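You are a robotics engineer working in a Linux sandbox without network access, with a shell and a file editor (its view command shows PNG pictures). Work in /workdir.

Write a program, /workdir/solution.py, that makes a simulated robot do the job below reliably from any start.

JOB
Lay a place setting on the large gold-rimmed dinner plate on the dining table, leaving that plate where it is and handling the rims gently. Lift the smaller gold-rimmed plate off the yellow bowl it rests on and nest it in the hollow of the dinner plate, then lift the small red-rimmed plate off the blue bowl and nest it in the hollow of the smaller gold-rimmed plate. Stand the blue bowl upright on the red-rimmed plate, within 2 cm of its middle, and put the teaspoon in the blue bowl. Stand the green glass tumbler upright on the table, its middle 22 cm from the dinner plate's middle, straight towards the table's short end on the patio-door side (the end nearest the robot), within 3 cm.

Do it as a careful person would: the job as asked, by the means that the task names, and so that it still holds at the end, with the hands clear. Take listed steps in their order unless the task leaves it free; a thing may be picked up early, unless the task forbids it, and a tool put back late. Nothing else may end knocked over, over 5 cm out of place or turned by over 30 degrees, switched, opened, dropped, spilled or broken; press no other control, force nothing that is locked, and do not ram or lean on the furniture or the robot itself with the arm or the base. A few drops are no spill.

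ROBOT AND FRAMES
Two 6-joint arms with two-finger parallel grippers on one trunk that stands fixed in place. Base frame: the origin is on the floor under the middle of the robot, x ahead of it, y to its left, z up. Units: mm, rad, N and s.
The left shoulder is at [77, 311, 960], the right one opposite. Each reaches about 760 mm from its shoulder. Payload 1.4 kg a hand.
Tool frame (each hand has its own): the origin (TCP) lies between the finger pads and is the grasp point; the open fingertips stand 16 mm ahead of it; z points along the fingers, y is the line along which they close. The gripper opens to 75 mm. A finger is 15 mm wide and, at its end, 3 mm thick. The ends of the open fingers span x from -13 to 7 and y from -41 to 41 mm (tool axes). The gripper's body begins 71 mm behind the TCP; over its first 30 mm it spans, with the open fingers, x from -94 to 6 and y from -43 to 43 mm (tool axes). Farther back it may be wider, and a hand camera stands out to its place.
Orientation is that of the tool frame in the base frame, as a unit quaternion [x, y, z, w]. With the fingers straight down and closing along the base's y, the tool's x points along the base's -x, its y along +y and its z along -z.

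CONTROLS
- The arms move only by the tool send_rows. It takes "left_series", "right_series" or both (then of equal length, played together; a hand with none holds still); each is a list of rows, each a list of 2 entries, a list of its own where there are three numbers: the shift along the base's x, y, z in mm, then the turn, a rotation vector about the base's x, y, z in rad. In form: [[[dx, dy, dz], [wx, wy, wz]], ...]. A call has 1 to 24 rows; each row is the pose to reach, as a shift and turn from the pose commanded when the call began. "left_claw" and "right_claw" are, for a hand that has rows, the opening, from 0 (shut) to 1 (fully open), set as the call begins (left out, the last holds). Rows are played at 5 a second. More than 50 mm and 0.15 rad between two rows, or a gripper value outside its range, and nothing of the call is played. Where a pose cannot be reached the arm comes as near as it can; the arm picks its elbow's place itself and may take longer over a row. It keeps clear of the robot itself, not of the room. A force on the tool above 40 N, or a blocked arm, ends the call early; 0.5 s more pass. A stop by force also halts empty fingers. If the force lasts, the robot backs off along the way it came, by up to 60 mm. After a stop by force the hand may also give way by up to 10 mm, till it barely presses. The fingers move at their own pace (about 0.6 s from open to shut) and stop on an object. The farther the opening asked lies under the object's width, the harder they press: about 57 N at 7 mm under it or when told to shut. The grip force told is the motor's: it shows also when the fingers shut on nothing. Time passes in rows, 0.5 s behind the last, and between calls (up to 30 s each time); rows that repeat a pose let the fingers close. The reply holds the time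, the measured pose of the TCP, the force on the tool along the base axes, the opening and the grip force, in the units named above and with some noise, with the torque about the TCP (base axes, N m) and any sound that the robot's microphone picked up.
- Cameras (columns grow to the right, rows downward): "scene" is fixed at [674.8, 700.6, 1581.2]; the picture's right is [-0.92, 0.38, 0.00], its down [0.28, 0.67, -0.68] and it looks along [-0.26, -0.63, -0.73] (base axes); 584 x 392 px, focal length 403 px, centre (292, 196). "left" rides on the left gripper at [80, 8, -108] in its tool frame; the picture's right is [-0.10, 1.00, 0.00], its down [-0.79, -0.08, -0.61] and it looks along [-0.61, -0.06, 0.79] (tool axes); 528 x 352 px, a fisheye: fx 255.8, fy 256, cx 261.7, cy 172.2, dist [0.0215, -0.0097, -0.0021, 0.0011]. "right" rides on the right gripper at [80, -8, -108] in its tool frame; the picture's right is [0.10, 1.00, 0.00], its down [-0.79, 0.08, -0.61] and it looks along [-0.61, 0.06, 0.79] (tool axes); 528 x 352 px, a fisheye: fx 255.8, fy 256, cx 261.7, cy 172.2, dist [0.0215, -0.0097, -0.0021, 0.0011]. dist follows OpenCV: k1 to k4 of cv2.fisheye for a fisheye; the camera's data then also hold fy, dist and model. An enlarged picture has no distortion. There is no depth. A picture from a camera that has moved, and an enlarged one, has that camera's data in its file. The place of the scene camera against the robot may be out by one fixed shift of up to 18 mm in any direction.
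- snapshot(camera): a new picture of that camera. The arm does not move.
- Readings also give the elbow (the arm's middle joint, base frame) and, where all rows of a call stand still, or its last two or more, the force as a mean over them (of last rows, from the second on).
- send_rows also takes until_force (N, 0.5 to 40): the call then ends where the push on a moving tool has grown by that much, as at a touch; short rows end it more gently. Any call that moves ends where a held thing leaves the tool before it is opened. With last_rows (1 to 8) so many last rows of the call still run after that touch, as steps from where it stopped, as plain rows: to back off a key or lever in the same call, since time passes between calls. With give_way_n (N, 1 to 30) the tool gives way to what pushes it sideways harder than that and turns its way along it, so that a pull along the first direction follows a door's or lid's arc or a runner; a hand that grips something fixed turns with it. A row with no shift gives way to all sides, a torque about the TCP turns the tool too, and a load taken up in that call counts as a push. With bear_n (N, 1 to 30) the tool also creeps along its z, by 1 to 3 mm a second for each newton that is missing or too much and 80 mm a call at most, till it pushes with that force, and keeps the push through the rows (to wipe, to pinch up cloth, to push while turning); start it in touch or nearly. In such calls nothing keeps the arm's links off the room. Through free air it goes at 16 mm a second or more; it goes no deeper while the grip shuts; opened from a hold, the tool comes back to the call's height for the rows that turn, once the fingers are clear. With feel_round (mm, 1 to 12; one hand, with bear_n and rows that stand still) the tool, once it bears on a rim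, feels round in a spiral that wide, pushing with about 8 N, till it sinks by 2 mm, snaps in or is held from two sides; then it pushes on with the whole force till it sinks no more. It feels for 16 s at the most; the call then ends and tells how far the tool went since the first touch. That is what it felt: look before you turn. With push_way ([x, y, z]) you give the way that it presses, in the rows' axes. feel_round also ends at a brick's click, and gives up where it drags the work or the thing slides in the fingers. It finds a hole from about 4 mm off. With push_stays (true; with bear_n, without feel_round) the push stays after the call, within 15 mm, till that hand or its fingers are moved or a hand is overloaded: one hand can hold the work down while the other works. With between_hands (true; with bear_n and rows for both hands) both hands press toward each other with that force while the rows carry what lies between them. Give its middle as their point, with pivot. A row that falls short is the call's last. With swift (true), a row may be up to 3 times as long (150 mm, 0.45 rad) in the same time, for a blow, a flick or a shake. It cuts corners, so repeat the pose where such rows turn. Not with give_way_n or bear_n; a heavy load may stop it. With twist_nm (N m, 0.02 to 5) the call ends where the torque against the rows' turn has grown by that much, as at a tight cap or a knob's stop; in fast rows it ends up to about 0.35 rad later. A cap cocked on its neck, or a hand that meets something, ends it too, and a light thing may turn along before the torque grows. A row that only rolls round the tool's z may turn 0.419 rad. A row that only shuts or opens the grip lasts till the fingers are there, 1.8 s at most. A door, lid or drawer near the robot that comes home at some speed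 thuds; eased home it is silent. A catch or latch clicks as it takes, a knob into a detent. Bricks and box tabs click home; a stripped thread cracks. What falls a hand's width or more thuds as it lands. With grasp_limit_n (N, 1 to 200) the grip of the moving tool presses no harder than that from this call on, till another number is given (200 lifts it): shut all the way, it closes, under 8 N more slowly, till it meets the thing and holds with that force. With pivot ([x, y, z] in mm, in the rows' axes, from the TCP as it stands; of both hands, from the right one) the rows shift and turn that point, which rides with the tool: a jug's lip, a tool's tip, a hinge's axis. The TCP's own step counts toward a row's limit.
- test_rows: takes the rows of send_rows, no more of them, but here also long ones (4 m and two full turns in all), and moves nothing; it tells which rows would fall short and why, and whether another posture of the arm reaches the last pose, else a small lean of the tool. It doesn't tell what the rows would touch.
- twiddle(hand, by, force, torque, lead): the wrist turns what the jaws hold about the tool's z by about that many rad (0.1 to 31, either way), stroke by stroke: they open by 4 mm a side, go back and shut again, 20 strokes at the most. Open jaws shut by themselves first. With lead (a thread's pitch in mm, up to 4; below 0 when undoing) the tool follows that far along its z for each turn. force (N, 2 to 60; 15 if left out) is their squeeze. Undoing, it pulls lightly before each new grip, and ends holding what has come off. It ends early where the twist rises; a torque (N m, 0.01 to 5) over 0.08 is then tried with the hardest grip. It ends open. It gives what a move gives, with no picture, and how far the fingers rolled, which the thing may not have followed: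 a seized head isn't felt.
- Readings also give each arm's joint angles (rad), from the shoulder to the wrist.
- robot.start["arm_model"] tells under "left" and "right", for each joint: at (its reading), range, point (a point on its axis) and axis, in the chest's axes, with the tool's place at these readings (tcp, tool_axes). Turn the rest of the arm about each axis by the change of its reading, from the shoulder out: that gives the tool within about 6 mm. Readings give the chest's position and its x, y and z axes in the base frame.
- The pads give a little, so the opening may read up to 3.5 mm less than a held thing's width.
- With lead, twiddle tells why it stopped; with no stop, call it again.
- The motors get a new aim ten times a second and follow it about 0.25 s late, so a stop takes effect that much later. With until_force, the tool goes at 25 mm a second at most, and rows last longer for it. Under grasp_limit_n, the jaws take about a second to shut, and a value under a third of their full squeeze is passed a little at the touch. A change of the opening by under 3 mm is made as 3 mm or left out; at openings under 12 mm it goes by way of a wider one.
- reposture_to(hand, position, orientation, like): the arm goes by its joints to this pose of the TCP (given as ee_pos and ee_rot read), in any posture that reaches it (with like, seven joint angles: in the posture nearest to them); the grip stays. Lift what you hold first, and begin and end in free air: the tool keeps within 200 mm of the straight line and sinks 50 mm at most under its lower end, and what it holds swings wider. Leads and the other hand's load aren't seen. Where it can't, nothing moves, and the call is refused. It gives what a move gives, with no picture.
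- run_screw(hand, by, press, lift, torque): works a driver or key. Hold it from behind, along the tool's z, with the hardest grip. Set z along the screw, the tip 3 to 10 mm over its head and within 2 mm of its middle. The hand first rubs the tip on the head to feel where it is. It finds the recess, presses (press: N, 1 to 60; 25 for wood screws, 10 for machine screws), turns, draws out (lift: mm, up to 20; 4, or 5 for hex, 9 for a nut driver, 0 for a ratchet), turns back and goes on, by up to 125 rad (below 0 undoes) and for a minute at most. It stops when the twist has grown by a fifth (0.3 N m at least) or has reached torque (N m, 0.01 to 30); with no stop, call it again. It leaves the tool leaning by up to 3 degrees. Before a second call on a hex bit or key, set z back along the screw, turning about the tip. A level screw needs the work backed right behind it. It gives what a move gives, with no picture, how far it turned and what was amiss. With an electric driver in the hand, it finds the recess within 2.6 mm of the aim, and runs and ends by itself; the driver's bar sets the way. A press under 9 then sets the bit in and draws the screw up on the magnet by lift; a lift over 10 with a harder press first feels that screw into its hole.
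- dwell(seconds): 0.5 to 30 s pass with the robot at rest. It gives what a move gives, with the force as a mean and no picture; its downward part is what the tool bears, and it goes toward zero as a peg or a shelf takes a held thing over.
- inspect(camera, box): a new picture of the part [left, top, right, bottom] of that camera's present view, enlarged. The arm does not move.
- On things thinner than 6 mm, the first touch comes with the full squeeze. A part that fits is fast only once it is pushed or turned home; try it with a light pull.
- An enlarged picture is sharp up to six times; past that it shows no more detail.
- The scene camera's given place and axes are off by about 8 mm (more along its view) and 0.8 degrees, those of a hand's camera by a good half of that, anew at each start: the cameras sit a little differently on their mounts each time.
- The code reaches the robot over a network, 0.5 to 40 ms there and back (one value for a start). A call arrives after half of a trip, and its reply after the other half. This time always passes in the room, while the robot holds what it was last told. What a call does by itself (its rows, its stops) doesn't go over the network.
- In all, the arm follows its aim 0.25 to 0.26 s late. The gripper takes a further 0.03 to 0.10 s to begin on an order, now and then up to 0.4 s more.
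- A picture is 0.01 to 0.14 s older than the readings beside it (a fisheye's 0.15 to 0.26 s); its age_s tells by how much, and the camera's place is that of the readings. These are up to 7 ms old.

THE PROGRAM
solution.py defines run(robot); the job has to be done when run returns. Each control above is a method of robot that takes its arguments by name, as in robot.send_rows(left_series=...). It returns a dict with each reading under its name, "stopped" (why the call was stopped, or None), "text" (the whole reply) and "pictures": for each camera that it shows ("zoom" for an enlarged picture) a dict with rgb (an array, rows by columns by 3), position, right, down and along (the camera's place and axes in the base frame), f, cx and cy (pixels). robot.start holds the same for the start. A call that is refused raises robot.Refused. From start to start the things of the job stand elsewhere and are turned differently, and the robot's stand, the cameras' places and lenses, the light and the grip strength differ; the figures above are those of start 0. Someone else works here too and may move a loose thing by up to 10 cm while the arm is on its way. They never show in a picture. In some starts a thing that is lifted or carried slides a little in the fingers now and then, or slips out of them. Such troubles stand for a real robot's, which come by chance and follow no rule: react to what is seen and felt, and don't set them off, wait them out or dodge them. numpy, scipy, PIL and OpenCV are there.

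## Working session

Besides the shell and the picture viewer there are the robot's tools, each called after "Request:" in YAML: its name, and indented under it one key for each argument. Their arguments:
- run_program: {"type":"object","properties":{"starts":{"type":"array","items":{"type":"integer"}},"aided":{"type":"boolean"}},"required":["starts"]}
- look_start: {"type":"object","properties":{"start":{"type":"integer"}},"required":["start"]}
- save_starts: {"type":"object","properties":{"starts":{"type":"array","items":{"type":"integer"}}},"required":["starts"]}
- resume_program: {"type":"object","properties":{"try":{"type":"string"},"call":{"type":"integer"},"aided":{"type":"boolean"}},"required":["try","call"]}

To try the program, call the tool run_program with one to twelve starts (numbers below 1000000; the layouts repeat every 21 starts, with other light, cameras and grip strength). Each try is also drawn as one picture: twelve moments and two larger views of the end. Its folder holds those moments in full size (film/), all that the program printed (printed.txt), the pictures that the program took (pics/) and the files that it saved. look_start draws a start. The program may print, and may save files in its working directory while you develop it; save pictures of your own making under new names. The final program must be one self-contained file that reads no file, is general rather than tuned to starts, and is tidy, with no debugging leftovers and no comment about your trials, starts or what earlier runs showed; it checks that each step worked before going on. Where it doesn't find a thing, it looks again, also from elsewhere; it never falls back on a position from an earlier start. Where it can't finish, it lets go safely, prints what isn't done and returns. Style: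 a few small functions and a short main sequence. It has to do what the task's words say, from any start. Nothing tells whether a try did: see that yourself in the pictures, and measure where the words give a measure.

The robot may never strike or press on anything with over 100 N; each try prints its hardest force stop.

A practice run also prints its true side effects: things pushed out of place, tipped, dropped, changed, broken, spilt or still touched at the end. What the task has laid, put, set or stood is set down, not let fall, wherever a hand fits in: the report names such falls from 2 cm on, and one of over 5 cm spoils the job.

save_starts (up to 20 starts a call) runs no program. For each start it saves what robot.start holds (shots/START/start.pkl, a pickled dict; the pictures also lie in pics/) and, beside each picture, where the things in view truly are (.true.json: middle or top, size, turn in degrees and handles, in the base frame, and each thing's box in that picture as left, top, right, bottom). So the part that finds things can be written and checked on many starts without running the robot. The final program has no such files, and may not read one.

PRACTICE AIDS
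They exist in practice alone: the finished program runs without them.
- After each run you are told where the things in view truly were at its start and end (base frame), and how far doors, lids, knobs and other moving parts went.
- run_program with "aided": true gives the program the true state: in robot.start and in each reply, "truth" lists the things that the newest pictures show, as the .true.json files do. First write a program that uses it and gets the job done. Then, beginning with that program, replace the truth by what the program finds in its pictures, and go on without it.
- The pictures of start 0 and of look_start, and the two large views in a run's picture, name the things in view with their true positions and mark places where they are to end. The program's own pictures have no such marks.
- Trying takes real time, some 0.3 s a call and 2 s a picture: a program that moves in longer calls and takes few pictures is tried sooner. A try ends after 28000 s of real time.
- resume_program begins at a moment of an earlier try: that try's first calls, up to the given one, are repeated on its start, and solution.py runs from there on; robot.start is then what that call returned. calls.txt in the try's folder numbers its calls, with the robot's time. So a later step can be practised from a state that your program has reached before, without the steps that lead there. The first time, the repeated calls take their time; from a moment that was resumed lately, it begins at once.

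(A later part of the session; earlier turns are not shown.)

View /workdir/runs/034_start209/film.png

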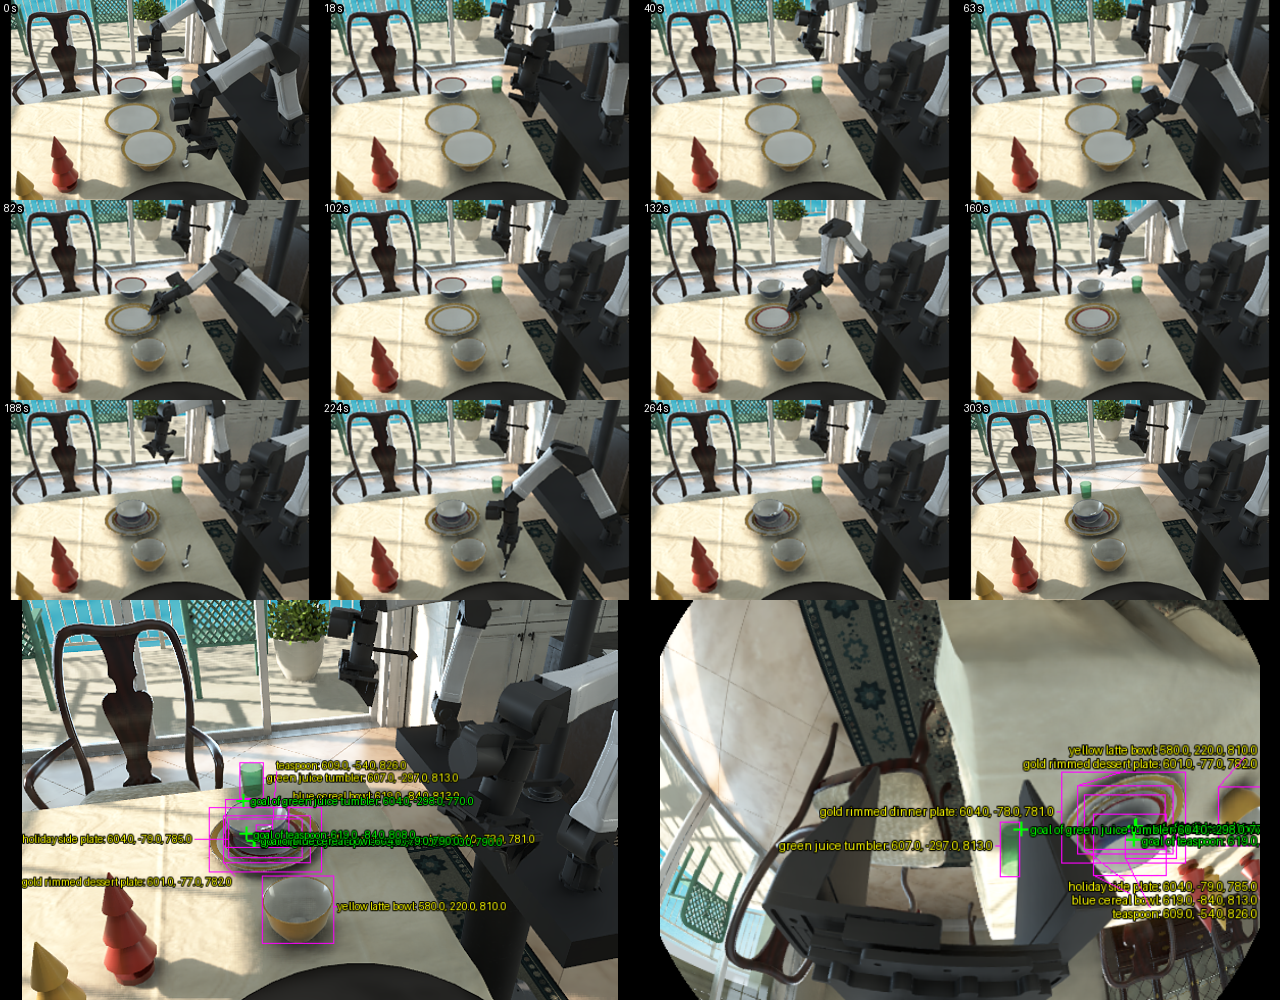

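```bash
cd /workdir; ls runs/034_start209/film; ls runs/034_start209/pics | grep png | tail -30; tail -45 runs/034_start209/calls.txt | cut -c1-220
```

```text
00_0s.png
01_18s.png
02_40s.png
03_63s.png
04_82s.png
05_102s.png
06_132s.png
07_160s.png
08_188s.png
09_224s.png
10_264s.png
11_303s.png
165_zoom.png
166_zoom.png
167_zoom.png
168_zoom.png
170_zoom.png
171_zoom.png
175_left.png
177_zoom.png
178_zoom.png
179_zoom.png
194_zoom.png
195_left.png
213_zoom.png
214_zoom.png
215_zoom.png
216_zoom.png
217_zoom.png
218_zoom.png
219_zoom.png
221_right.png
223_zoom.png
230_zoom.png
243_zoom.png
244_zoom.png
245_zoom.png
246_zoom.png
247_zoom.png
248_zoom.png
249_zoom.png
250_zoom.png
173 243.5 s send_rows
174 244.8 s send_rows
175 246.0 s send_rows
176 247.1 s send_rows
177 248.4 s send_rows
178 251.4 s send_rows
179 255.5 s send_rows
180 259.6 s send_rows
181 263.8 s send_rows
182 263.8 s inspect
183 264.0 s inspect
184 264.1 s inspect
185 264.2 s inspect
186 264.3 s inspect
187 264.6 s inspect
188 264.7 s inspect
189 270.4 s send_rows
190 270.5 s snapshot
191 271.7 s send_rows
192 271.7 s inspect
193 274.7 s send_rows
194 276.0 s send_rows
195 277.4 s send_rows
196 278.7 s send_rows
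197 282.4 s send_rows
198 282.5 s inspect
199 283.6 s send_rows
200 284.5 s send_rows
201 285.4 s send_rows
202 286.4 s send_rows
203 287.3 s send_rows
204 288.4 s send_rows
205 289.3 s send_rows
206 290.6 s send_rows
207 293.6 s send_rows
208 297.9 s send_rows
209 302.1 s send_rows
210 302.1 s inspect
211 302.1 s inspect
212 302.3 s inspect
213 302.6 s inspect
214 302.7 s inspect
215 302.9 s inspect
216 303.0 s inspect
217 303.1 s inspect
```

```bash
cd /workdir; wc -l solution.py; sed -n 1,420p solution.py
```

```text
1213 solution.py
"""Lays a place setting: two plates, the bowl and the teaspoon on the dinner plate, the tumbler beside it.

Lengths are in mm. A thing's pose is the middle of its foot, with z up through it.
"""
import itertools
from collections import namedtuple
from contextlib import suppress

import cv2
import numpy as np
from scipy.optimize import least_squares
from scipy.spatial.transform import Rotation

UP = np.array([0.0, 0.0, 1.0])
TABLE = 770.0
BEAM_FRONT, BEAM_TOP = 145, 865  # the beam that carries the arms
BARRED = 1000  # the cost of a pose that must not be used

GOLD, RED, BLUE, GREEN = (0.5, 0.5, -1), (1, -0.8, -0.2), (-0.7, -0.3, 1), (-0.7, 1, -0.3)
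RIMS = GOLD, RED, BLUE

# ring: radius and height of the circle where the white inside meets the coloured rim.
# enough: how much of its outline the scene camera must see for the thing to count as found.
Thing = namedtuple("Thing", "name radius height colour ring enough", defaults=(None, None, 0.55))
DINNER = Thing("dinner plate", 130, 21.2, GOLD, (113.1, 15.9))
DESSERT = Thing("smaller gold-rimmed plate", 100, 16.6, GOLD, (87, 12.5))
SIDE = Thing("red-rimmed plate", 85, 15.3, RED, (73.95, 11.5))
BOWL = Thing("blue bowl", 72, 63.5, BLUE, (69.25, 63))
YELLOW = Thing("yellow bowl", 65, 81, GOLD, (62.5, 80.5))
SPOON = Thing("teaspoon", 68, 7, enough=0.68)
GLASS = Thing("green tumbler", 30, 85, enough=0.45)
PLATTER = Thing("pewter dish", 265, 79)
PLATES = DINNER, DESSERT, SIDE
FLOOR, GLASS_FOOT = 4.3, 25.5  # the thickness of a dish's floor, the radius of the tumbler's foot
RIM_SLOPE, CARRY_PITCH = 18, 10  # degrees below level: a plate's rim, and the fingers that carry a plate
CLEAR = 0.53  # how much of an outline a hand's camera must see where the thing is expected

# The job, in its order: where each thing goes from which base and how closely, how wide the fingers open for it and
# how hard they hold. The robot faces the table's long side, so the patio-door end lies along -y.
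Step = namedtuple("Step", "base offset within opening squeeze")
STEPS = {DESSERT: Step(DINNER, FLOOR * UP, 22, 20, 55),
         SIDE: Step(DESSERT, FLOOR * UP, 22, 18, 55),
         BOWL: Step(SIDE, FLOOR * UP, 20, 36, 35),
         SPOON: Step(BOWL, FLOOR * UP, None, 28, 35),
         GLASS: Step(DINNER, np.array([0, -220, 0]), 30, 75, 25)}
ATTEMPTS = 5

# Outlines of the spoon's handle and head; x runs from its middle towards the head.
_ALONG, _ROUND = np.linspace(28, -67.5, 96), np.linspace(-2.9, 2.9, 100)
_HALF_WIDTH = np.interp(_ALONG, [-67.5, -59, -35, 8], [0, 6.3, 5.8, 2.8])
SPOON_PARTS = (np.c_[np.r_[_ALONG, _ALONG[::-1]], np.r_[_HALF_WIDTH, -_HALF_WIDTH[::-1]], np.full(192, 2)],
               np.c_[48 + 19.5 * np.cos(_ROUND), 13 * np.sin(_ROUND), np.full(100, 6.5)])
SPOON_MARGIN = 88 * np.cos(1.08 * _ROUND) + 1j * (28 + 8 * np.cos(_ROUND)) * np.sin(1.08 * _ROUND)

# Outline of one open finger in tool axes, as straight pieces.
FINGER = np.array([[[6.2, 40.2, 13.9], [6.6, 44.1, -9.1]], [[6.7, 45.3, -14.2], [8.7, 59.1, -53]],
                   [[-48.1, 39.4, -35.6], [-16.7, 37.6, 1.9]], [[5.1, 38.6, 16], [5.5, 39.4, 16]]])
# Cuts through a finger, from its tip back: z, thickness and least x.
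FINGER_CUTS = (13, 3.5, -8), (1, 6, -17), (-11, 8, -25), (-23, 12, -37), (-35, 17, -48), (-47, 21, -68), (-58, 25, -88)
TIP = np.array([-1.0, 0.0, 16.0])
FULL_OPENING, GENTLE = 75.0, 20

# For each joint: how far its aim must lead it against friction and, at most, a load; how far its reading may be off.
FRICTION = np.radians([0.2, 0.55, 0.42, 0.33, 0.32, 0.3])
MOST_SAG = np.radians([0.5, 2, 3, 8, 8, 3])
PLAY = np.radians([1, 0.8, 0.8, 3.5, 3.5, 3.5])
STICKING = 10  # how far friction alone can keep the hand behind its aim
FIRST_DOUBT = np.diag([30, 30, 12, *PLAY]) ** 2


class Setback(Exception):
    """A step did not work out; it may be tried again."""


# ---------------------------------------------------------------- geometry

def unit(v):
    v = np.asarray(v, float)
    return v / np.maximum(np.linalg.norm(v, axis=-1, keepdims=True), 1e-12)


def turn(vector):
    return cv2.Rodrigues(np.asarray(vector, float))[0]


def turn_vector(matrix):
    return cv2.Rodrigues(np.ascontiguousarray(matrix))[0].ravel()


def turn_between(a, b):
    axis = np.cross(a, b)
    return turn(unit(axis) * np.arctan2(np.linalg.norm(axis), np.dot(a, b)))


def tilt_of(axis):
    return np.degrees(np.arccos(np.clip(axis[2], -1, 1)))


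def apart(a, b):
    """Distance as seen from above."""
    return np.hypot(a[0] - b[0], a[1] - b[1])


def in_reach(places):
    """Whether places lie on the stretch of table that the arms can work on."""
    return (np.abs(places[..., 0] - 440) < 280) & (np.abs(places[..., 1]) < 500)


def circle(radius, height, count):
    a = np.linspace(0, 2 * np.pi, count, endpoint=False)
    return np.column_stack([radius * np.cos(a), radius * np.sin(a), np.full(count, height)])


def attitude(heading, pitch, roll=0):
    """Tool axes with the fingers along heading, pitch below level; at roll 0 they close sideways (degrees)."""
    heading, pitch, roll = np.radians([heading, pitch, roll])
    return turn(heading * UP) @ turn([0, np.pi / 2 + pitch, 0]) @ turn(roll * UP)


class Pose:
    """A place and a set of axes; a @ b chains two poses, a(points) carries points."""

    def __init__(self, pos=(0, 0, 0), rot=np.eye(3)):
        self.pos, self.rot = np.array(pos, float), np.array(rot, float)

    def __matmul__(self, other):
        return Pose(self(other.pos), self.rot @ other.rot)

    def __call__(self, points):
        return np.asarray(points) @ self.rot.T + self.pos

    @property
    def axis(self):
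        return self.rot[:, 2]

    @property
    def heading(self):
        return unit(self.axis * [1, 1, 0])

    def inverse(self):
        return Pose(-self.pos @ self.rot, self.rot.T)

    def moved(self, shift=(0, 0, 0), vector=(0, 0, 0)):
        return Pose(self.pos + shift, turn(vector) @ self.rot)

    def step_to(self, other):
        return other.pos - self.pos, turn_vector(other.rot @ self.rot.T)

    def distance(self, other):
        """Length of the step to another pose, with a turn counted as 250 mm a radian."""
        return max(np.linalg.norm(self.step_to(other), axis=1) * [1, 250])

    def backed(self, distance):
        return self.moved(-distance * self.axis)

    def turned_about(self, point, vector):
        return Pose(point + turn(vector) @ (self.pos - point), turn(vector) @ self.rot)

    def towards(self, other, part):
        shift, vector = self.step_to(other)
        return self.moved(part * shift, part * vector)


# Where to search, and how far around: the whole working area, then its parts.
AREAS = [(Pose([480, 0, TABLE]), 520)]
AREAS += [(Pose([x, y, TABLE]), 180) for y in (-120, 120, -350, 350) for x in (580, 330)]


# ---------------------------------------------------------------- seeing

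# seen: how much of the outline the picture bears out (0 to 1). doubt: covariance of the shift and the lean.
Sighting = namedtuple("Sighting", "pose seen doubt", defaults=(None, 0, None))


class View:
    """A picture with the pose (x right, y down, z ahead) and the lens of its camera."""

    def __init__(self, picture, camera=None):
        self.rgb = picture["rgb"].astype(np.float32)
        axes = Rotation.from_matrix([picture["right"], picture["down"], picture["along"]])
        self.camera = camera or Pose(picture["position"], axes.as_matrix().T)
        self.focal = np.array([picture["f"], picture.get("fy", picture["f"])])
        self.middle = np.array([picture["cx"], picture["cy"]]) - 0.5
        self.angles = np.linspace(0, 1.5, 1500)
        if picture.get("model") == "fisheye":
            self.radii = self.angles * np.polyval([*picture["dist"][::-1], 1], self.angles ** 2)
        else:
            self.radii = np.tan(self.angles)

    def pixels(self, points):
        v = self.camera.inverse()(points)
        angle = np.arctan2(np.linalg.norm(v[..., :2], axis=-1), v[..., 2])
        return unit(v[..., :2]) * np.interp(angle, self.angles, self.radii)[..., None] * self.focal + self.middle

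    def rays(self, pixels):
        v = (pixels - self.middle) / self.focal
        angle = np.interp(np.linalg.norm(v, axis=-1), self.radii, self.angles)[..., None]
        return np.concatenate([unit(v) * np.sin(angle), np.cos(angle)], -1) @ self.camera.rot.T

    def tone(self, colour):
        return self.rgb @ np.float32(colour)

    def tint(self, colour):
        """How much of the colour each pixel has, whatever its brightness."""
        return self.tone(colour) / (self.rgb.max(2) + 20)


def sample(image, pixels):
    flat = pixels.reshape(-1, pixels.shape[-2], 2).astype(np.float32)
    values = cv2.remap(image, flat, None, cv2.INTER_LINEAR, borderMode=cv2.BORDER_CONSTANT, borderValue=[np.nan] * 3)
    return values.reshape(pixels.shape[:-1] + image.shape[2:])


def across(spots):
    """Unit normals of a line of pixels."""
    return unit(np.gradient(spots, axis=-2) @ [[0, 1], [-1, 0]])


def edges(image, spots, normals, reach):
    """Where along each normal the image rises most steeply, and by how much."""
    steps = np.arange(-reach - 2, reach + 2.1, 0.5)
    line = sample(image, spots[:, None] + steps[:, None] * normals[:, None])
    rise = np.nan_to_num(line[:, 6:] - line[:, :-6] + line[:, 4:-2] - line[:, 2:-4])
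    best = rise[:, 1:-1].argmax(1) + 1
    before, peak, after = (rise[np.arange(len(spots)), best + k] for k in (-1, 0, 1))
    offset = steps[best + 3] + 0.25 * np.clip((after - before) / np.maximum(2 * peak - before - after, 1e-6), -1, 1)
    return spots + offset[:, None] * normals, peak * (peak >= before) * (peak >= after)


def fit_outline(outline, x, spread, found, normals, good, slack):
    """The parameters x, of about this spread around 0, that lay outline(x) on the good found edge points."""
    def misfit(x):
        off = ((outline(x) - found) * normals).sum(1)[good] / slack
        return np.r_[np.sign(off) * np.sqrt(np.log1p(off ** 2)), x / spread]
    fit = least_squares(misfit, x, x_scale=spread, max_nfev=15)
    return fit.x, np.sum(np.abs(fit.fun[:-len(x)]) < 1.2) / len(found), np.linalg.inv(fit.jac.T @ fit.jac)


def changed(pose, x):
    """The pose shifted by x[:3] and leant by x[3:]."""
    return pose.moved(x[:3], [x[3], x[4], 0])


def circle_on_rays(rays, radius):
    """Centre (from the camera) and normal of the most level circle of this radius that the rays touch."""
    frame = turn_between(UP, unit(rays.mean(0)))
    v = rays @ frame
    (x, y), sizes, angle = cv2.fitEllipseDirect(np.float32(1000 * v[:, :2] / np.maximum(v[:, 2:], 0.1)))
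    a, b = np.fmax(sizes, 1)
    to_unit = np.diag([2 / a, 2 / b, 1]) @ turn(-np.radians(angle) * UP) @ [[1000, 0, -x], [0, 1000, -y], [0, 0, 1]]
    (l3, l2, l1), e = np.linalg.eigh(np.nan_to_num(to_unit.T @ np.diag([1, 1, -1]) @ to_unit))
    ahead = frame @ e[:, 0] * np.sign(e[2, 0]) * np.sqrt((l2 - l3) / (l1 - l3 + 1e-9))
    aside = frame @ e[:, 2] * np.sqrt((l1 - l2) / (l1 - l3 + 1e-9))
    aside *= -np.sign(aside[2])
    return radius / np.sqrt(max(-l1 * l3, 1e-9)) * (l3 * aside + l1 * ahead), -(aside + ahead)


def circle_guesses(view, tint, radius, height):
    """Poses of a round thing whose circle at this height runs along some edge of the picture."""
    smooth = np.clip(128 + 200 * cv2.GaussianBlur(tint, (0, 0), 1), 0, 255).astype(np.uint8)
    for chain in cv2.findContours(cv2.Canny(smooth, 20, 45, L2gradient=True), cv2.RETR_LIST, cv2.CHAIN_APPROX_NONE)[0]:
        rays, length = view.rays(chain[:, 0]), len(chain)
        while length > 70:
            for first in range(0, len(rays) - length + 1, length // 2):
                centre, normal = circle_on_rays(rays[first:first + length], radius)
                if normal[2] > 0.6:
                    yield Pose(view.camera.pos + centre - height * normal, turn_between(UP, normal))
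            length //= 2


def find_dish(view, dish, around, plausible):
    """Finds a plate or bowl by the edge between its white inside and its coloured rim."""
    tint, tone = view.tint(dish.colour), view.tone(dish.colour)
    ring, rim = circle(*dish.ring, 120), circle(max(dish.ring[0] + 2, 0.97 * dish.radius), dish.height, 120)
    least_width, least_rise = (1.2, 0.25) if dish in PLATES else (0.3, 0.08)

    def support(pose):
        spots = view.pixels(pose(ring[::3]))
        return np.clip(edges(tint, spots, across(spots), 2)[1], 0, 0.3).mean()

    def refine(pose):
        def outline(x):
            return view.pixels(changed(pose, x)(ring))
        x = np.zeros(5)
        for reach in (8, 4, 2, 2):
            spots = outline(x)
            normals = across(spots)
            found, peak = edges(tint, spots, normals, reach)
            rim_shows = ((view.pixels(changed(pose, x)(rim)) - spots) * normals).sum(1) > least_width
            ratio = sample(view.rgb, found + normals) / (sample(view.rgb, found - 2 * normals) + 1)
            coloured = (ratio.mean(1) < 1.05) & ((ratio @ unit(RIMS).T).argmax(1) == RIMS.index(dish.colour))
            good = rim_shows & coloured & (peak > max(least_rise, 0.3 * np.percentile(peak, 85)))
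            found = edges(tone, found, normals, 1)[0] - 0.15 * normals
            x, seen, doubt = fit_outline(outline, x, [100, 100, 100, 1, 1], found, normals, good, reach / 4)
        return Sighting(changed(pose, x), seen, doubt)

    guesses = sorted(filter(plausible, circle_guesses(view, tint, *dish.ring)), key=support)[-5:]
    fits = [fit for fit in map(refine, guesses + [around]) if plausible(fit.pose)]
    return max(fits, key=lambda fit: fit.seen - 0.2 * np.linalg.norm(fit.pose.axis - around.axis), default=Sighting())


def bearing(view, pose, seen, height):
    """A sighting that tells only in which direction from the camera a thing's middle lies."""
    ray = np.r_[unit(pose(height * UP) - view.camera.pos), 0, 0]
    return Sighting(pose, seen, 30 ** 2 * np.outer(ray, ray) + np.diag([0.1, 0.1, 0.1, 1, 1]))


def silhouette(view, pose, corners, count):
    """Points of a convex body, in its own axes, that are evenly spread along its silhouette."""
    spots = view.pixels(pose(corners))
    hull = cv2.convexHull(np.float32(spots), returnPoints=False).ravel()
    hull = np.r_[hull, hull[0]]
    run = np.r_[0, np.cumsum(np.linalg.norm(np.diff(spots[hull], axis=0), axis=1))]
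    return np.column_stack([np.interp(np.linspace(0, run[-1], count), run, c) for c in corners[hull].T])


def find_glass(view, around, reach):
    """Pose of the tumbler near a pose, from its green silhouette, and the part of that silhouette seen."""
    places = around(np.mgrid[-reach:reach + 1:7, -reach:reach + 1:7, 0:1].reshape(3, -1).T)
    aside = unit(np.cross(places - view.camera.pos, around.axis))
    ahead = np.cross(around.axis, aside)
    tint = cv2.GaussianBlur(view.tint(GREEN), (0, 0), 0.7)
    green = np.clip((tint - np.median(tint) - 0.02) / 0.1, 0, 1)

    def greenness(offsets):
        points = np.stack([places + a * aside + b * ahead + c * around.axis for a, b, c in offsets], 1)
        return np.nan_to_num(sample(green, view.pixels(points))).mean(1)

    def guess(heights):
        inside = greenness(itertools.product((-18, 0, 18), (-10, 10), heights))
        outside = greenness([*itertools.product((-40, 40), [0], heights), (0, 45, 90), (0, -40, heights[0] - 15)])
        return Pose(places[((inside - outside) * in_reach(places)).argmax()], around.rot)

    def refine(pose):
        def outline(x):
            return view.pixels(changed(pose, x)(points))
        x, scale = np.zeros(5), view.focal[0] / np.linalg.norm(pose.pos - view.camera.pos)
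        for slack in scale * np.array([8, 5, 3, 3]):
            points = silhouette(view, changed(pose, x), corners, 80)
            normals = across(outline(x))
            found, peak = edges(green, outline(x), normals, np.clip(round(slack), 2, 30))
            x, seen, _ = fit_outline(outline, x, upright, found, normals, peak > 0.25, max(0.8, slack / 3))
        return bearing(view, changed(pose, x), seen, GLASS.height / 2)

    upright = [50, 50, 2, 0.001, 0.001]  # it may shift on the table, but hardly rise or lean
    corners = np.vstack([circle(GLASS_FOOT, 3, 40), circle(GLASS.radius, GLASS.height, 40)])
    by_body, by_mouth = guess([15, 45, 80]), guess([85])  # from steeply above only the mouth looks green
    return max(map(refine, (by_body, by_mouth)), key=lambda fit: fit.seen)


def edge_field(view, plane, reach, step):
    """Edge directions (doubled angles, as complex numbers of length up to 1) on a square of a plane."""
    ticks = np.arange(-reach, reach + step, step)
    places = plane(np.dstack([*np.meshgrid(ticks, ticks), np.zeros((len(ticks),) * 2)]))
    spots = view.pixels(places)
    light = np.log(cv2.GaussianBlur(view.rgb, (0, 0), 0.7) + 10)
    field = 0
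    for mix in ((0.33, 0.33, 0.33), (-1, -1, 2)):
        down, right = np.gradient(cv2.GaussianBlur(sample(light @ np.float32(mix), spots), (0, 0), 0.7), step)
        field = field + np.nan_to_num(right + 1j * down) ** 2
    return ticks, in_reach(places) * field / (np.abs(field) + 0.012 ** 2)


def mean_along(field, line, weights):
    """For every cell of a field, the weighted mean along a line (cells as complex numbers) laid around it."""
    half = int(np.abs(line).max()) + 1
    kernel = np.zeros((2 * half + 1,) * 2, np.float32)
    np.add.at(kernel, tuple(np.rint([line.imag, line.real]).astype(int) + half), weights / len(line))
    return cv2.filter2D(np.float32(field), -1, kernel, borderType=cv2.BORDER_CONSTANT)


def match_spoon(view, plane, reach, step, headings, wary):
    """The pose in a plane at which the edges run best along the spoon's outline, and how well (up to 1).

    With wary, sharp edges around the outline count against it.
    """
    ticks, field = edge_field(view, plane, reach + 75, step)
    eye, near = unit(plane.inverse()(view.camera.pos)), np.abs(ticks) < reach
    best = -1, None
    for heading in np.radians(headings):
        score = np.exp(-4 * wary * mean_along(np.abs(field) ** 4, SPOON_MARGIN * np.exp(1j * heading) / step, 1))
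        for part in SPOON_PARTS:
            line = (part @ turn(heading * UP).T - part[:, 2:] * eye / max(eye[2], 0.5)) @ [1, 1j, 0] / step
            facing = -np.exp(2j * np.angle(np.gradient(line)))
            agreement = mean_along(field.real, line, facing.real) + mean_along(field.imag, line, facing.imag)
            score *= np.maximum(agreement, 0)
        _, top, _, (column, row) = cv2.minMaxLoc(score * near * near[:, None])
        if top > best[0]:
            best = top, plane @ Pose([ticks[column], ticks[row], 0], turn(heading * UP))
    return best[1], np.sqrt(best[0])


def find_spoon(view, around, reach):
    """Pose of the spoon (x towards its head) in the plane of a pose near it, and how well it matches."""
    headings = range(0, 360, 4) if reach > 100 else range(-16, 17, 4)
    rough, rough_match = match_spoon(view, around, reach, 1.6, headings, True)
    fine, fine_match = match_spoon(view, rough, 5, 0.6, range(-5, 6), False)
    return bearing(view, fine, (rough_match + fine_match) / 2, 0)


def find_platter(views):
    """Pose of the big dark dish, from the step in brightness along its rim."""
    places = np.mgrid[300:760:10, 500:950:10, TABLE:TABLE + 1].reshape(3, -1).T
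    score = 0
    for view in views:
        inside, outside = (sample(view.rgb.mean(2), view.pixels(places[:, None] + circle(radius, PLATTER.height, 60)))
                           for radius in (PLATTER.radius - 15, PLATTER.radius + 15))
        score += np.nansum(np.clip(outside - inside, -30, 80), axis=1)
    return Pose(places[score.argmax()])


def bowl_mouth(view, bowl):
    """What shows through the bowl's mouth: log brightness on a grid of millimetres, 0 at the median and outside."""
    mouth = np.mgrid[-64:65, -64:65, BOWL.height:BOWL.height + 1].T[0]
    light = np.log(sample(cv2.GaussianBlur(view.rgb.mean(2), (0, 0), 1), view.pixels(bowl(mouth))) + 10)
    return np.nan_to_num(light - np.nanmedian(light)) * (np.hypot(mouth[..., 0], mouth[..., 1]) < 64)


def changed_area(before, after):
    """How many cells have become clearly brighter or darker than they and their neighbours were."""
```

```bash
cd /workdir; sed -n 420,830p solution.py
```

```text
    """How many cells have become clearly brighter or darker than they and their neighbours were."""
    after = after - np.median(after - before)
    return np.sum((after > cv2.dilate(before, None) + 0.1) | (after < cv2.erode(before, None) - 0.1))


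def find(view, thing, around, reach, doubt):
    """The best match for a thing within reach of a pose. doubt: how far the view's heights may be out."""
    def plausible(pose):
        highest = max(around.pos[2] + 20, TABLE + 90) if thing in STEPS else TABLE
        return apart(pose.pos, around.pos) < reach and TABLE - doubt < pose.pos[2] < highest + doubt

    if thing is SPOON:
        found = find_spoon(view, around, min(reach, 400))
    elif thing is GLASS:
        found = find_glass(view, around, reach)
    else:
        found = find_dish(view, thing, around, plausible)
    return found


def find_mount(view, grey):
    """The hand camera's true pose in tool axes, from the outline of the open fingers."""
    points = np.linspace(FINGER[:, 0], FINGER[:, 1], 8, axis=1)
    points = np.concatenate([points[:, ::-1], points * [1, -1, 1]])

    def mount(x):
        return view.camera @ Pose(x[:3], turn(x[3:]))

    def pieces(x):
        return view.pixels((view.camera @ mount(x).inverse())(points))

    def outline(x):
        return pieces(x).reshape(-1, 2)

    def best_shift(depth):
        spots = outline(np.r_[0, 0, depth, 0, 0, 0]) + shifts[:, None]
        contrast = np.nan_to_num(sample(grey, spots + 2 * normals) - sample(grey, spots - 2 * normals))
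        score = np.clip(contrast, -20, 40).mean(1)
        return score.max(), np.r_[-0.5 * shifts[score.argmax()], depth, 0, 0, 0]

    shifts = np.mgrid[-24:25, -24:25].reshape(2, -1).T
    normals = across(pieces(np.zeros(6))).reshape(-1, 2)
    x = max(map(best_shift, range(-36, 37, 3)), key=lambda b: b[0])[1]
    for reach in (4, 3, 2, 2):
        found, peak = edges(grey, outline(x), normals, reach)
        x, seen, _ = fit_outline(outline, x, [6, 6, 20, 0.003, 0.003, 0.01], found, normals, peak > 25, reach / 4)
    return mount(x), seen


# ---------------------------------------------------------------- moving

class Chain:
    """Kinematics of one arm: a swivel, three joints that bend in its plane, a sideways joint and a roll."""

    def __init__(self, start, side):
        model = {key: np.array(value, float) for key, value in start["arm_model"][side].items()}
        base, shoulder, _, elbow, wrist, sideways, rolling = model["point"] + start["chest position"]
        tool = Pose(model["tcp"] + start["chest position"], model["tool_axes"].T)
        knuckle = rolling + tool.axis * ((sideways - rolling) @ tool.axis)
        self.base, self.shoulder = np.r_[base[:2], shoulder[2]], apart(base, shoulder)
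        self.knuckle = tool.inverse()(knuckle)
        self.links = np.linalg.norm([elbow - shoulder, wrist - elbow, knuckle - wrist], axis=1)
        self.limits = model["range"][[0, 1, 3, 4, 5, 6]].T
        self.limits[:, 2] += np.arccos(unit(elbow - shoulder) @ unit(wrist - elbow)) - model["at"][3]
        self.limits[:, 4] -= np.pi / 2

    def forward(self, joints):
        """The tool's pose, and points along the forearm and the wrist."""
        swivel, leans = turn(joints[0] * UP), np.cumsum(joints[1:4])
        links = self.links[:, None] * np.column_stack([np.sin(leans), np.zeros(3), np.cos(leans)])
        elbow, wrist, knuckle = self.base + (np.cumsum(links, axis=0) + [self.shoulder, 0, 0]) @ swivel.T
        bent = swivel @ turn([0, leans[2], 0])
        rot = bent @ turn([joints[4], 0, 0]) @ turn(joints[5] * UP)
        points = np.vstack([np.linspace(elbow, wrist, 5), knuckle - 68 * bent[:, 0]])
        return Pose(knuckle - rot @ self.knuckle, rot), points

    def inverse(self, pose):
        """The joint angles for a pose, whether within their limits or not."""
        x, y, z = pose(self.knuckle) - self.base
        swivel = np.arctan2(y, x)
        rot = turn(-swivel * UP) @ pose.rot
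        lean = np.arctan2(rot[0, 2], rot[2, 2]) % (2 * np.pi)
        upper, fore, last = self.links
        out, up = np.hypot(x, y) - self.shoulder - last * np.sin(lean), z - last * np.cos(lean)
        elbow = np.arccos(np.clip((out ** 2 + up ** 2 - upper ** 2 - fore ** 2) / (2 * upper * fore), -1, 1))
        shoulder = np.arctan2(out, up) - np.arctan2(fore * np.sin(elbow), upper + fore * np.cos(elbow))
        return np.array([swivel, shoulder, elbow, lean - shoulder - elbow,
                         -np.arcsin(np.clip(rot[1, 2], -1, 1)), np.arctan2(rot[1, 0], rot[1, 1])])

    def slack(self, joints):
        """Degrees left till a joint is at its end or the arm is stretched."""
        return np.degrees(min(*(joints - self.limits[0]), *(self.limits[1] - joints), joints[2] - 0.2))


class Hand:
    """One arm. Its pose is the reading plus the errors that its pictures of known things reveal."""

    def __init__(self, robot, side):
        self.robot, self.side, self.outward = robot, side, 1 if side == "left" else -1
        self.chain = Chain(robot.start, side)
        self.errors = np.zeros(9)  # a shift, then an angle for each joint
        self.doubt = FIRST_DOUBT.copy()
        self.strain, self.sag = np.zeros((2, 6))  # how far the aim leads each joint, against friction and a load
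        self.read(robot.start)
        self.aim, self.sighted_at, self.shut, self.parked = self.reading, self.joints, False, False
        self.mount = self.reading.inverse() @ View(robot.start["pictures"][side]).camera

    def read(self, reply):
        self.reading = Pose(reply[f"{self.side}_ee_pos"], Rotation.from_quat(reply[f"{self.side}_ee_rot"]).as_matrix())
        self.joints = self.chain.inverse(self.reading)
        self.width = reply[f"{self.side}_gripper_width"]
        self.force = np.array(reply[f"{self.side}_wrist_force"])

    @property
    def pose(self):
        return self.pose_with(self.errors)

    @property
    def holding(self):
        return self.shut and self.width > 0.8

    def pose_with(self, errors):
        return self.chain.forward(self.joints + errors[3:])[0].moved(errors[:3])

    def joints_for(self, pose):
        return self.chain.inverse(pose.moved(-self.errors[:3])) - self.errors[3:]

    def look(self):
        return View(self.robot.snapshot(camera=self.side)["pictures"][self.side], self.pose @ self.mount)

    def learn(self, sighting, true):
        """Updates the errors, as a Kalman filter, from where the hand's camera saw a thing; False if far from true."""
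        def miss_with(errors):
            seen = self.pose_with(errors) @ self.pose.inverse() @ sighting.pose
            return np.r_[true.pos - seen.pos, np.cross(seen.axis, true.axis)[:2]]

        self.doubt += min(1, np.abs(self.joints - self.sighted_at).sum()) * np.diag([1, 1, 1] + [0.007] * 6) ** 2
        self.sighted_at, miss = self.joints, miss_with(self.errors)
        effect = np.array([miss - miss_with(self.errors + step) for step in 1e-4 * np.eye(9)]).T / 1e-4
        noise = 3 * sighting.doubt / sighting.seen ** 4 + np.diag([0.7, 0.7, 0.7, 0.005, 0.005]) ** 2
        weight = np.linalg.inv(effect @ self.doubt @ effect.T + noise)
        if miss @ weight @ miss > 25:
            self.doubt += FIRST_DOUBT / 8
            return False
        gain = self.doubt @ effect.T @ weight
        self.errors += gain @ miss
        self.doubt -= gain @ effect @ self.doubt
        return True

    def balls(self, joints, opening):
        """Balls (x, y, z, radius) that cover the fingers, and others that cover the rest of hand and forearm."""
        fingers = [(x, side * (opening / 2 + thick - 3), z, 3) for side in (-1, 1)
                   for z, thick, back in FINGER_CUTS for x in (4, back / 2, back)]
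        body = [(x, y, -77, 10) for x in (-86, -44, -2) for y in (-38, 0, 38)]
        body += [(-44, 0, z, 31) for z in (-105, -140, -175)] + [(-85, 0, -100, 18), (20, 0, -112, 8), (50, 0, -114, 8)]
        body += [(87, 8 * self.outward, -117, 22)]
        tool, arm = self.chain.forward(joints + self.errors[3:])
        tool = tool.moved(self.errors[:3])
        fingers, body = (np.c_[tool(part[:, :3]), part[:, 3]] for part in (np.array(fingers), np.array(body)))
        return fingers, np.vstack([body, np.c_[arm + self.errors[:3], np.full(len(arm), 45)]])

    def follow(self, path, opening=None, **options):
        """Plays a path of joint angles, one row each, leaning into each joint's friction."""
        if opening is not None:
            options[f"{self.side}_claw"], self.shut = opening / FULL_OPENING, opening == 0
        aims, self.parked = [self.aim], False
        for last, joints in zip([self.joints, *path], path):
            self.strain = np.clip(self.strain + 3 * (joints - last), -FRICTION, FRICTION)
            aim = self.chain.forward(np.clip(joints + self.strain + self.sag, *self.chain.limits))[0]
            rows = 1 + int(aims[-1].distance(aim) / 36)
            aims += [aims[-1].towards(aim, row / rows) for row in range(1, rows + 1)]
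        for batch in np.array_split(aims[1:], (len(aims) + 22) // 24):
            options[f"{self.side}_series"] = np.array([self.aim.step_to(aim) for aim in batch]).tolist()
            reply = self.robot.send_rows(**options)
            self.read(reply)
            self.aim = batch[-1]
            if reply["stopped"] or "out of reach" in reply["text"]:
                self.sag *= self.holding
                self.aim = self.chain.forward(self.joints + self.sag)[0]
                if reply["stopped"]:
                    raise Setback(reply["stopped"])
                return

    def swing(self, joints, **options):
        """Moves the empty hand by its joints, which keeps every pose on the way within reach."""
        rows = np.abs(joints - self.joints) @ [14, 14, 10, 7, 7, 7]
        self.follow([self.joints + part * (joints - self.joints) for part in eased(rows)], **options)
        settled = self.chain.forward(self.joints + self.strain)[0]
        if self.aim.distance(settled) > 10:
            self.aim = settled

    def swivel(self, degrees):
        self.swing(np.r_[np.radians(degrees) * self.outward, self.joints[1:]])

    def glide(self, goal, pace=20, **options):
        """Moves straight towards a pose, at about pace mm a row."""
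        start = self.pose
        way = [start.towards(goal, part) for part in eased(start.distance(goal) / pace)]
        self.follow([self.joints_for(pose) for pose in way], **options)

    def go(self, goal, within=3, **options):
        """Glides to a pose, then makes up for what the soft joints leave over."""
        for _ in range(4):
            self.glide(goal, **options)
            shift, vector = self.pose.step_to(goal)
            miss = np.hypot(np.linalg.norm(shift), 80 * np.linalg.norm(vector))
            if miss > min(within, 3):
                self.sag = np.clip(self.sag + 0.8 * (self.joints_for(goal) - self.joints), -MOST_SAG, MOST_SAG)
            if miss < within:
                return

    def land(self, goal):
        """Brings a load down on something at a known height, which takes over half of its weight."""
        self.go(goal.moved(4 * UP), within=2.5, pace=4)
        self.sag /= 2
        self.glide(goal.moved(-UP), pace=2)

    def sink(self, most):
        """Goes down in small steps, at most so far, till something holds the hand up."""
        start = self.pose
        for depth in range(5, int(most) + 1, 5):
            self.glide(start.moved(-depth * UP))
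            lag = self.pose.pos[2] - (start.pos[2] - depth)
            if lag > STICKING or (lag > 3 and self.force[2] > 10):
                return

    def grip(self, opening, **options):
        self.sag = np.zeros(6)
        self.follow([self.joints] * 4, opening, **options)


def eased(rows):
    """The parts of a way at which about so many rows end, setting off and arriving softly."""
    time = np.linspace(0, 1, 3 + int(rows))[1:]
    return time - 0.06 * np.sin(2 * np.pi * time)


# ---------------------------------------------------------------- the table and what is on it

class Table:
    """Keeps track of the things, in the frame of the levelled scene camera, and moves the hands between them."""

    def __init__(self, robot):
        self.robot = robot
        self.hands = Hand(robot, "left"), Hand(robot, "right")
        self.scene = View(robot.start["pictures"]["scene"])
        self.where, self.doubt, self.empty_bowl = {}, 45, None
        self.missed = []  # poses of the tool in which it did not get hold of a thing

    def view(self, place, reach):
        """A picture of the scene camera, enlarged around a place."""
        spots = self.scene.pixels(place + np.vstack([circle(reach, height, 16) for height in (-10, 90)]))
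        size = np.array(self.scene.rgb.shape[1::-1])
        low = np.clip(spots.min(0), 0, size - 40)
        box = [int(v) for v in (*low, *np.clip(spots.max(0), low + 40, size))]
        return View(self.robot.inspect(camera="scene", box=box)["pictures"]["zoom"], self.scene.camera)

    def spot(self, thing, around, reach):
        """The scene camera's best match for a thing within reach of a pose, judged by a close look."""
        found = find(self.view(around.pos, thing.radius + reach), thing, around, reach, self.doubt)
        return self.spot(thing, found.pose, 25) if reach > 50 and found.seen > 0.55 * thing.enough else found

    def note(self, thing, found):
        """Takes a good enough sighting as the thing's pose. A covered plate keeps the pose it was clearly seen in."""
        if found.seen < thing.enough:
            return False
        last = self.where.get(thing)
        if not (last and thing in PLATES and found.seen < 0.8 and apart(found.pose.pos, last.pos) < 22):
            self.where[thing] = found.pose
        return True

    def nearby(self, thing):
        """Looks for a thing where it was, then around there; tells whether it shows."""
        return thing in self.where and any(self.note(thing, self.spot(thing, self.where[thing], r)) for r in (25, 130))

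    def glance(self, thing):
        """Looks for a thing with the scene camera, if need be all over the table; tells whether it shows."""
        return self.nearby(thing) or any(self.note(thing, self.spot(thing, *area)) for area in AREAS)

    def locate(self, thing):
        """Finds a thing, if need be with the arms out of the way or with their own cameras."""
        if not (self.glance(thing) or (self.park(*self.hands) and self.glance(thing))):
            found = any(self.bears_out(thing, hint) for hint in self.hints(thing))
            self.park(*self.hands)
            if not found:
                raise Setback(f"the {thing.name} is nowhere to be seen")
        return self.where[thing]

    def hints(self, thing):
        """Poses in which a thing shows faintly: to the scene camera, then to the hands' cameras from their lookouts."""
        for area in AREAS:
            found = self.spot(thing, *area)
            if found.seen > 0.82 * thing.enough:
                yield found.pose
        for hand in self.hands:
            for lookout in lookouts(hand):
                found = find(self.look_from(hand, lookout), thing, Pose([*lookout.pos[:2] + [80, 0], TABLE]), 300, 25)
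                if found.seen > 0.62 * thing.enough:
                    yield found.pose

    def bears_out(self, thing, hint):
        """Takes a close look at a hint with the nearer hand's camera; notes the thing if it is there."""
        hand = self.hands[int(hint.pos[1] < 0)]
        over = [Pose(hint.pos + [-back, 0, 140 + thing.height], attitude(0, 94 - back / 5)) for back in (30, 100, 170)]
        over = next((pose for pose in over if self.risk(hand, pose, FULL_OPENING, []) < 30), None)
        found = find(self.look_from(hand, over), thing, hint, 30, 25) if over else Sighting()
        if found.seen > CLEAR:
            self.where[thing] = found.pose
        return found.seen > CLEAR

    def look_from(self, hand, pose):
        self.park(*set(self.hands) - {hand})
        self.travel(hand, pose)
        return hand.look()

    def look_over(self):
        """Brings up to date where the things are that an arm could knock over."""
        self.glance(GLASS)
        for plate, bowl in ((DESSERT, YELLOW), (SIDE, BOWL)):
            if self.raised(plate):
                self.glance(plate)
            if self.raised(plate):
                self.where[bowl] = Pose([*self.where[plate].pos[:2], TABLE])
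            else:
                self.glance(bowl)

    def look_into_bowl(self):
        bowl = self.locate(BOWL)
        return bowl_mouth(self.view(bowl.pos, 100), bowl)

    def raised(self, plate):
        return plate in self.where and self.where[plate].pos[2] > TABLE + 45

    def sight(self, hand, thing, view=None, enough=CLEAR):
        """Corrects the hand's pose by a thing of known place; tells whether its camera saw the thing there."""
        view, true = view or hand.look(), self.where[thing]
        view.camera = hand.pose @ hand.mount
        reach = 15 + 0.2 * np.linalg.norm(true.pos - view.camera.pos)
        found = find(view, thing, true, reach, reach)
        return found.seen > enough and hand.learn(found, true)

    def survey(self):
        """Levels the scene camera on the dinner plate, finds the things, and sets up the hands' cameras."""
        for hand in self.hands:
            hand.glide(hand.pose.moved([-20, 0, 80]))
            self.park(hand)
        dinner = self.locate(DINNER)
        level = Pose([*dinner.pos[:2], TABLE], turn_between(dinner.axis, UP)) @ Pose(-dinner.pos)
        self.scene.camera, self.doubt = level @ self.scene.camera, 15
        self.where = {DINNER: level @ dinner,
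                      PLATTER: find_platter([self.view(dinner.pos, 700), View(self.robot.start["pictures"]["left"])])}
        for plate in (DESSERT, SIDE):
            self.glance(plate)
        for hand, plate in zip(self.hands, (DESSERT, SIDE)):
            self.set_up(hand, (plate, DINNER))
            self.park(hand)
        self.locate(GLASS)

    def set_up(self, hand, plates):
        """Finds how the hand's camera sits and how the arm errs, from several pictures of fingers and plates."""
        given, greys, sighted = hand.mount, [], 0
        for lookout in lookouts(hand):
            self.travel(hand, lookout)
            view = hand.look()
            greys.append(view.rgb.mean(2))
            view.camera = given
            mount, seen = find_mount(view, np.mean(greys, axis=0))
            if seen > 0.7:
                hand.mount = mount
                sighted += sum(self.sight(hand, plate, view, 0.72) for plate in plates if self.glance(plate))
            if seen > 0.85 and min(sighted, len(greys)) > 1:
                return

    def gaps(self, balls, spare=()):
        """How far the balls stay from each thing, leaving out the spare ones."""
        gaps = []
        for thing, pose in self.where.items():
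            if thing not in spare and thing is not SPOON:
                out = np.linalg.norm(balls[:, :2] - pose.pos[:2], axis=1) - thing.radius
                over = balls[:, 2] - pose.pos[2] - thing.height - thing.radius * np.hypot(*pose.axis[:2])
                if thing is BOWL and SPOON in spare:
                    out = np.abs(out - 17) - 20  # hollow, with its wall thickened outwards
                outside = np.hypot(np.maximum(out, 0), np.maximum(over, 0)) + np.minimum(np.maximum(out, over), 0)
                gaps.append(np.min(outside - balls[:, 3]))
        return gaps

    def risk(self, hand, pose, opening, near):
        """The cost of a pose of the hand: 0 with room all round, BARRED and more if out of reach or in collision.

        The fingers may come close to the near things; the first of these is the one to be held.
        """
        joints = hand.joints_for(pose)
        slack = hand.chain.slack(joints)
        if slack < 0:
            return BARRED - slack
        fingers, body = hand.balls(joints, opening)
        beam = np.maximum(body[:, 0] - hand.errors[0] - BEAM_FRONT, body[:, 2] - BEAM_TOP) - body[:, 3]
        cloth = body[:, 2] - body[:, 3] - TABLE
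        other_arm = hand.outward * body[:, 1] - body[:, 3] + 260
        limits = [beam.min(), 3 * cloth.min(), other_arm.min(), 2 * slack]
        return crowding(self.gaps(fingers, near) + self.gaps(body, near[:1]) + limits)

    def travel(self, hand, goal):
        """Takes the open hand to about a pose, rising over what is in the way."""
        def route(height):
            poses = [Pose([*p.pos[:2], height], p.rot) for p in (hand.pose, goal) if p.pos[2] < height - 15] + [goal]
            return [np.clip(hand.joints_for(p), *(hand.chain.limits + [[0.03], [-0.03]])) for p in poses]

        def crowded(stops):
            way = np.vstack([np.linspace(a, b, 12)[1:] for a, b in zip([hand.joints] + stops, stops)])
            balls = np.vstack([part for joints in way for part in hand.balls(joints, FULL_OPENING)])
```

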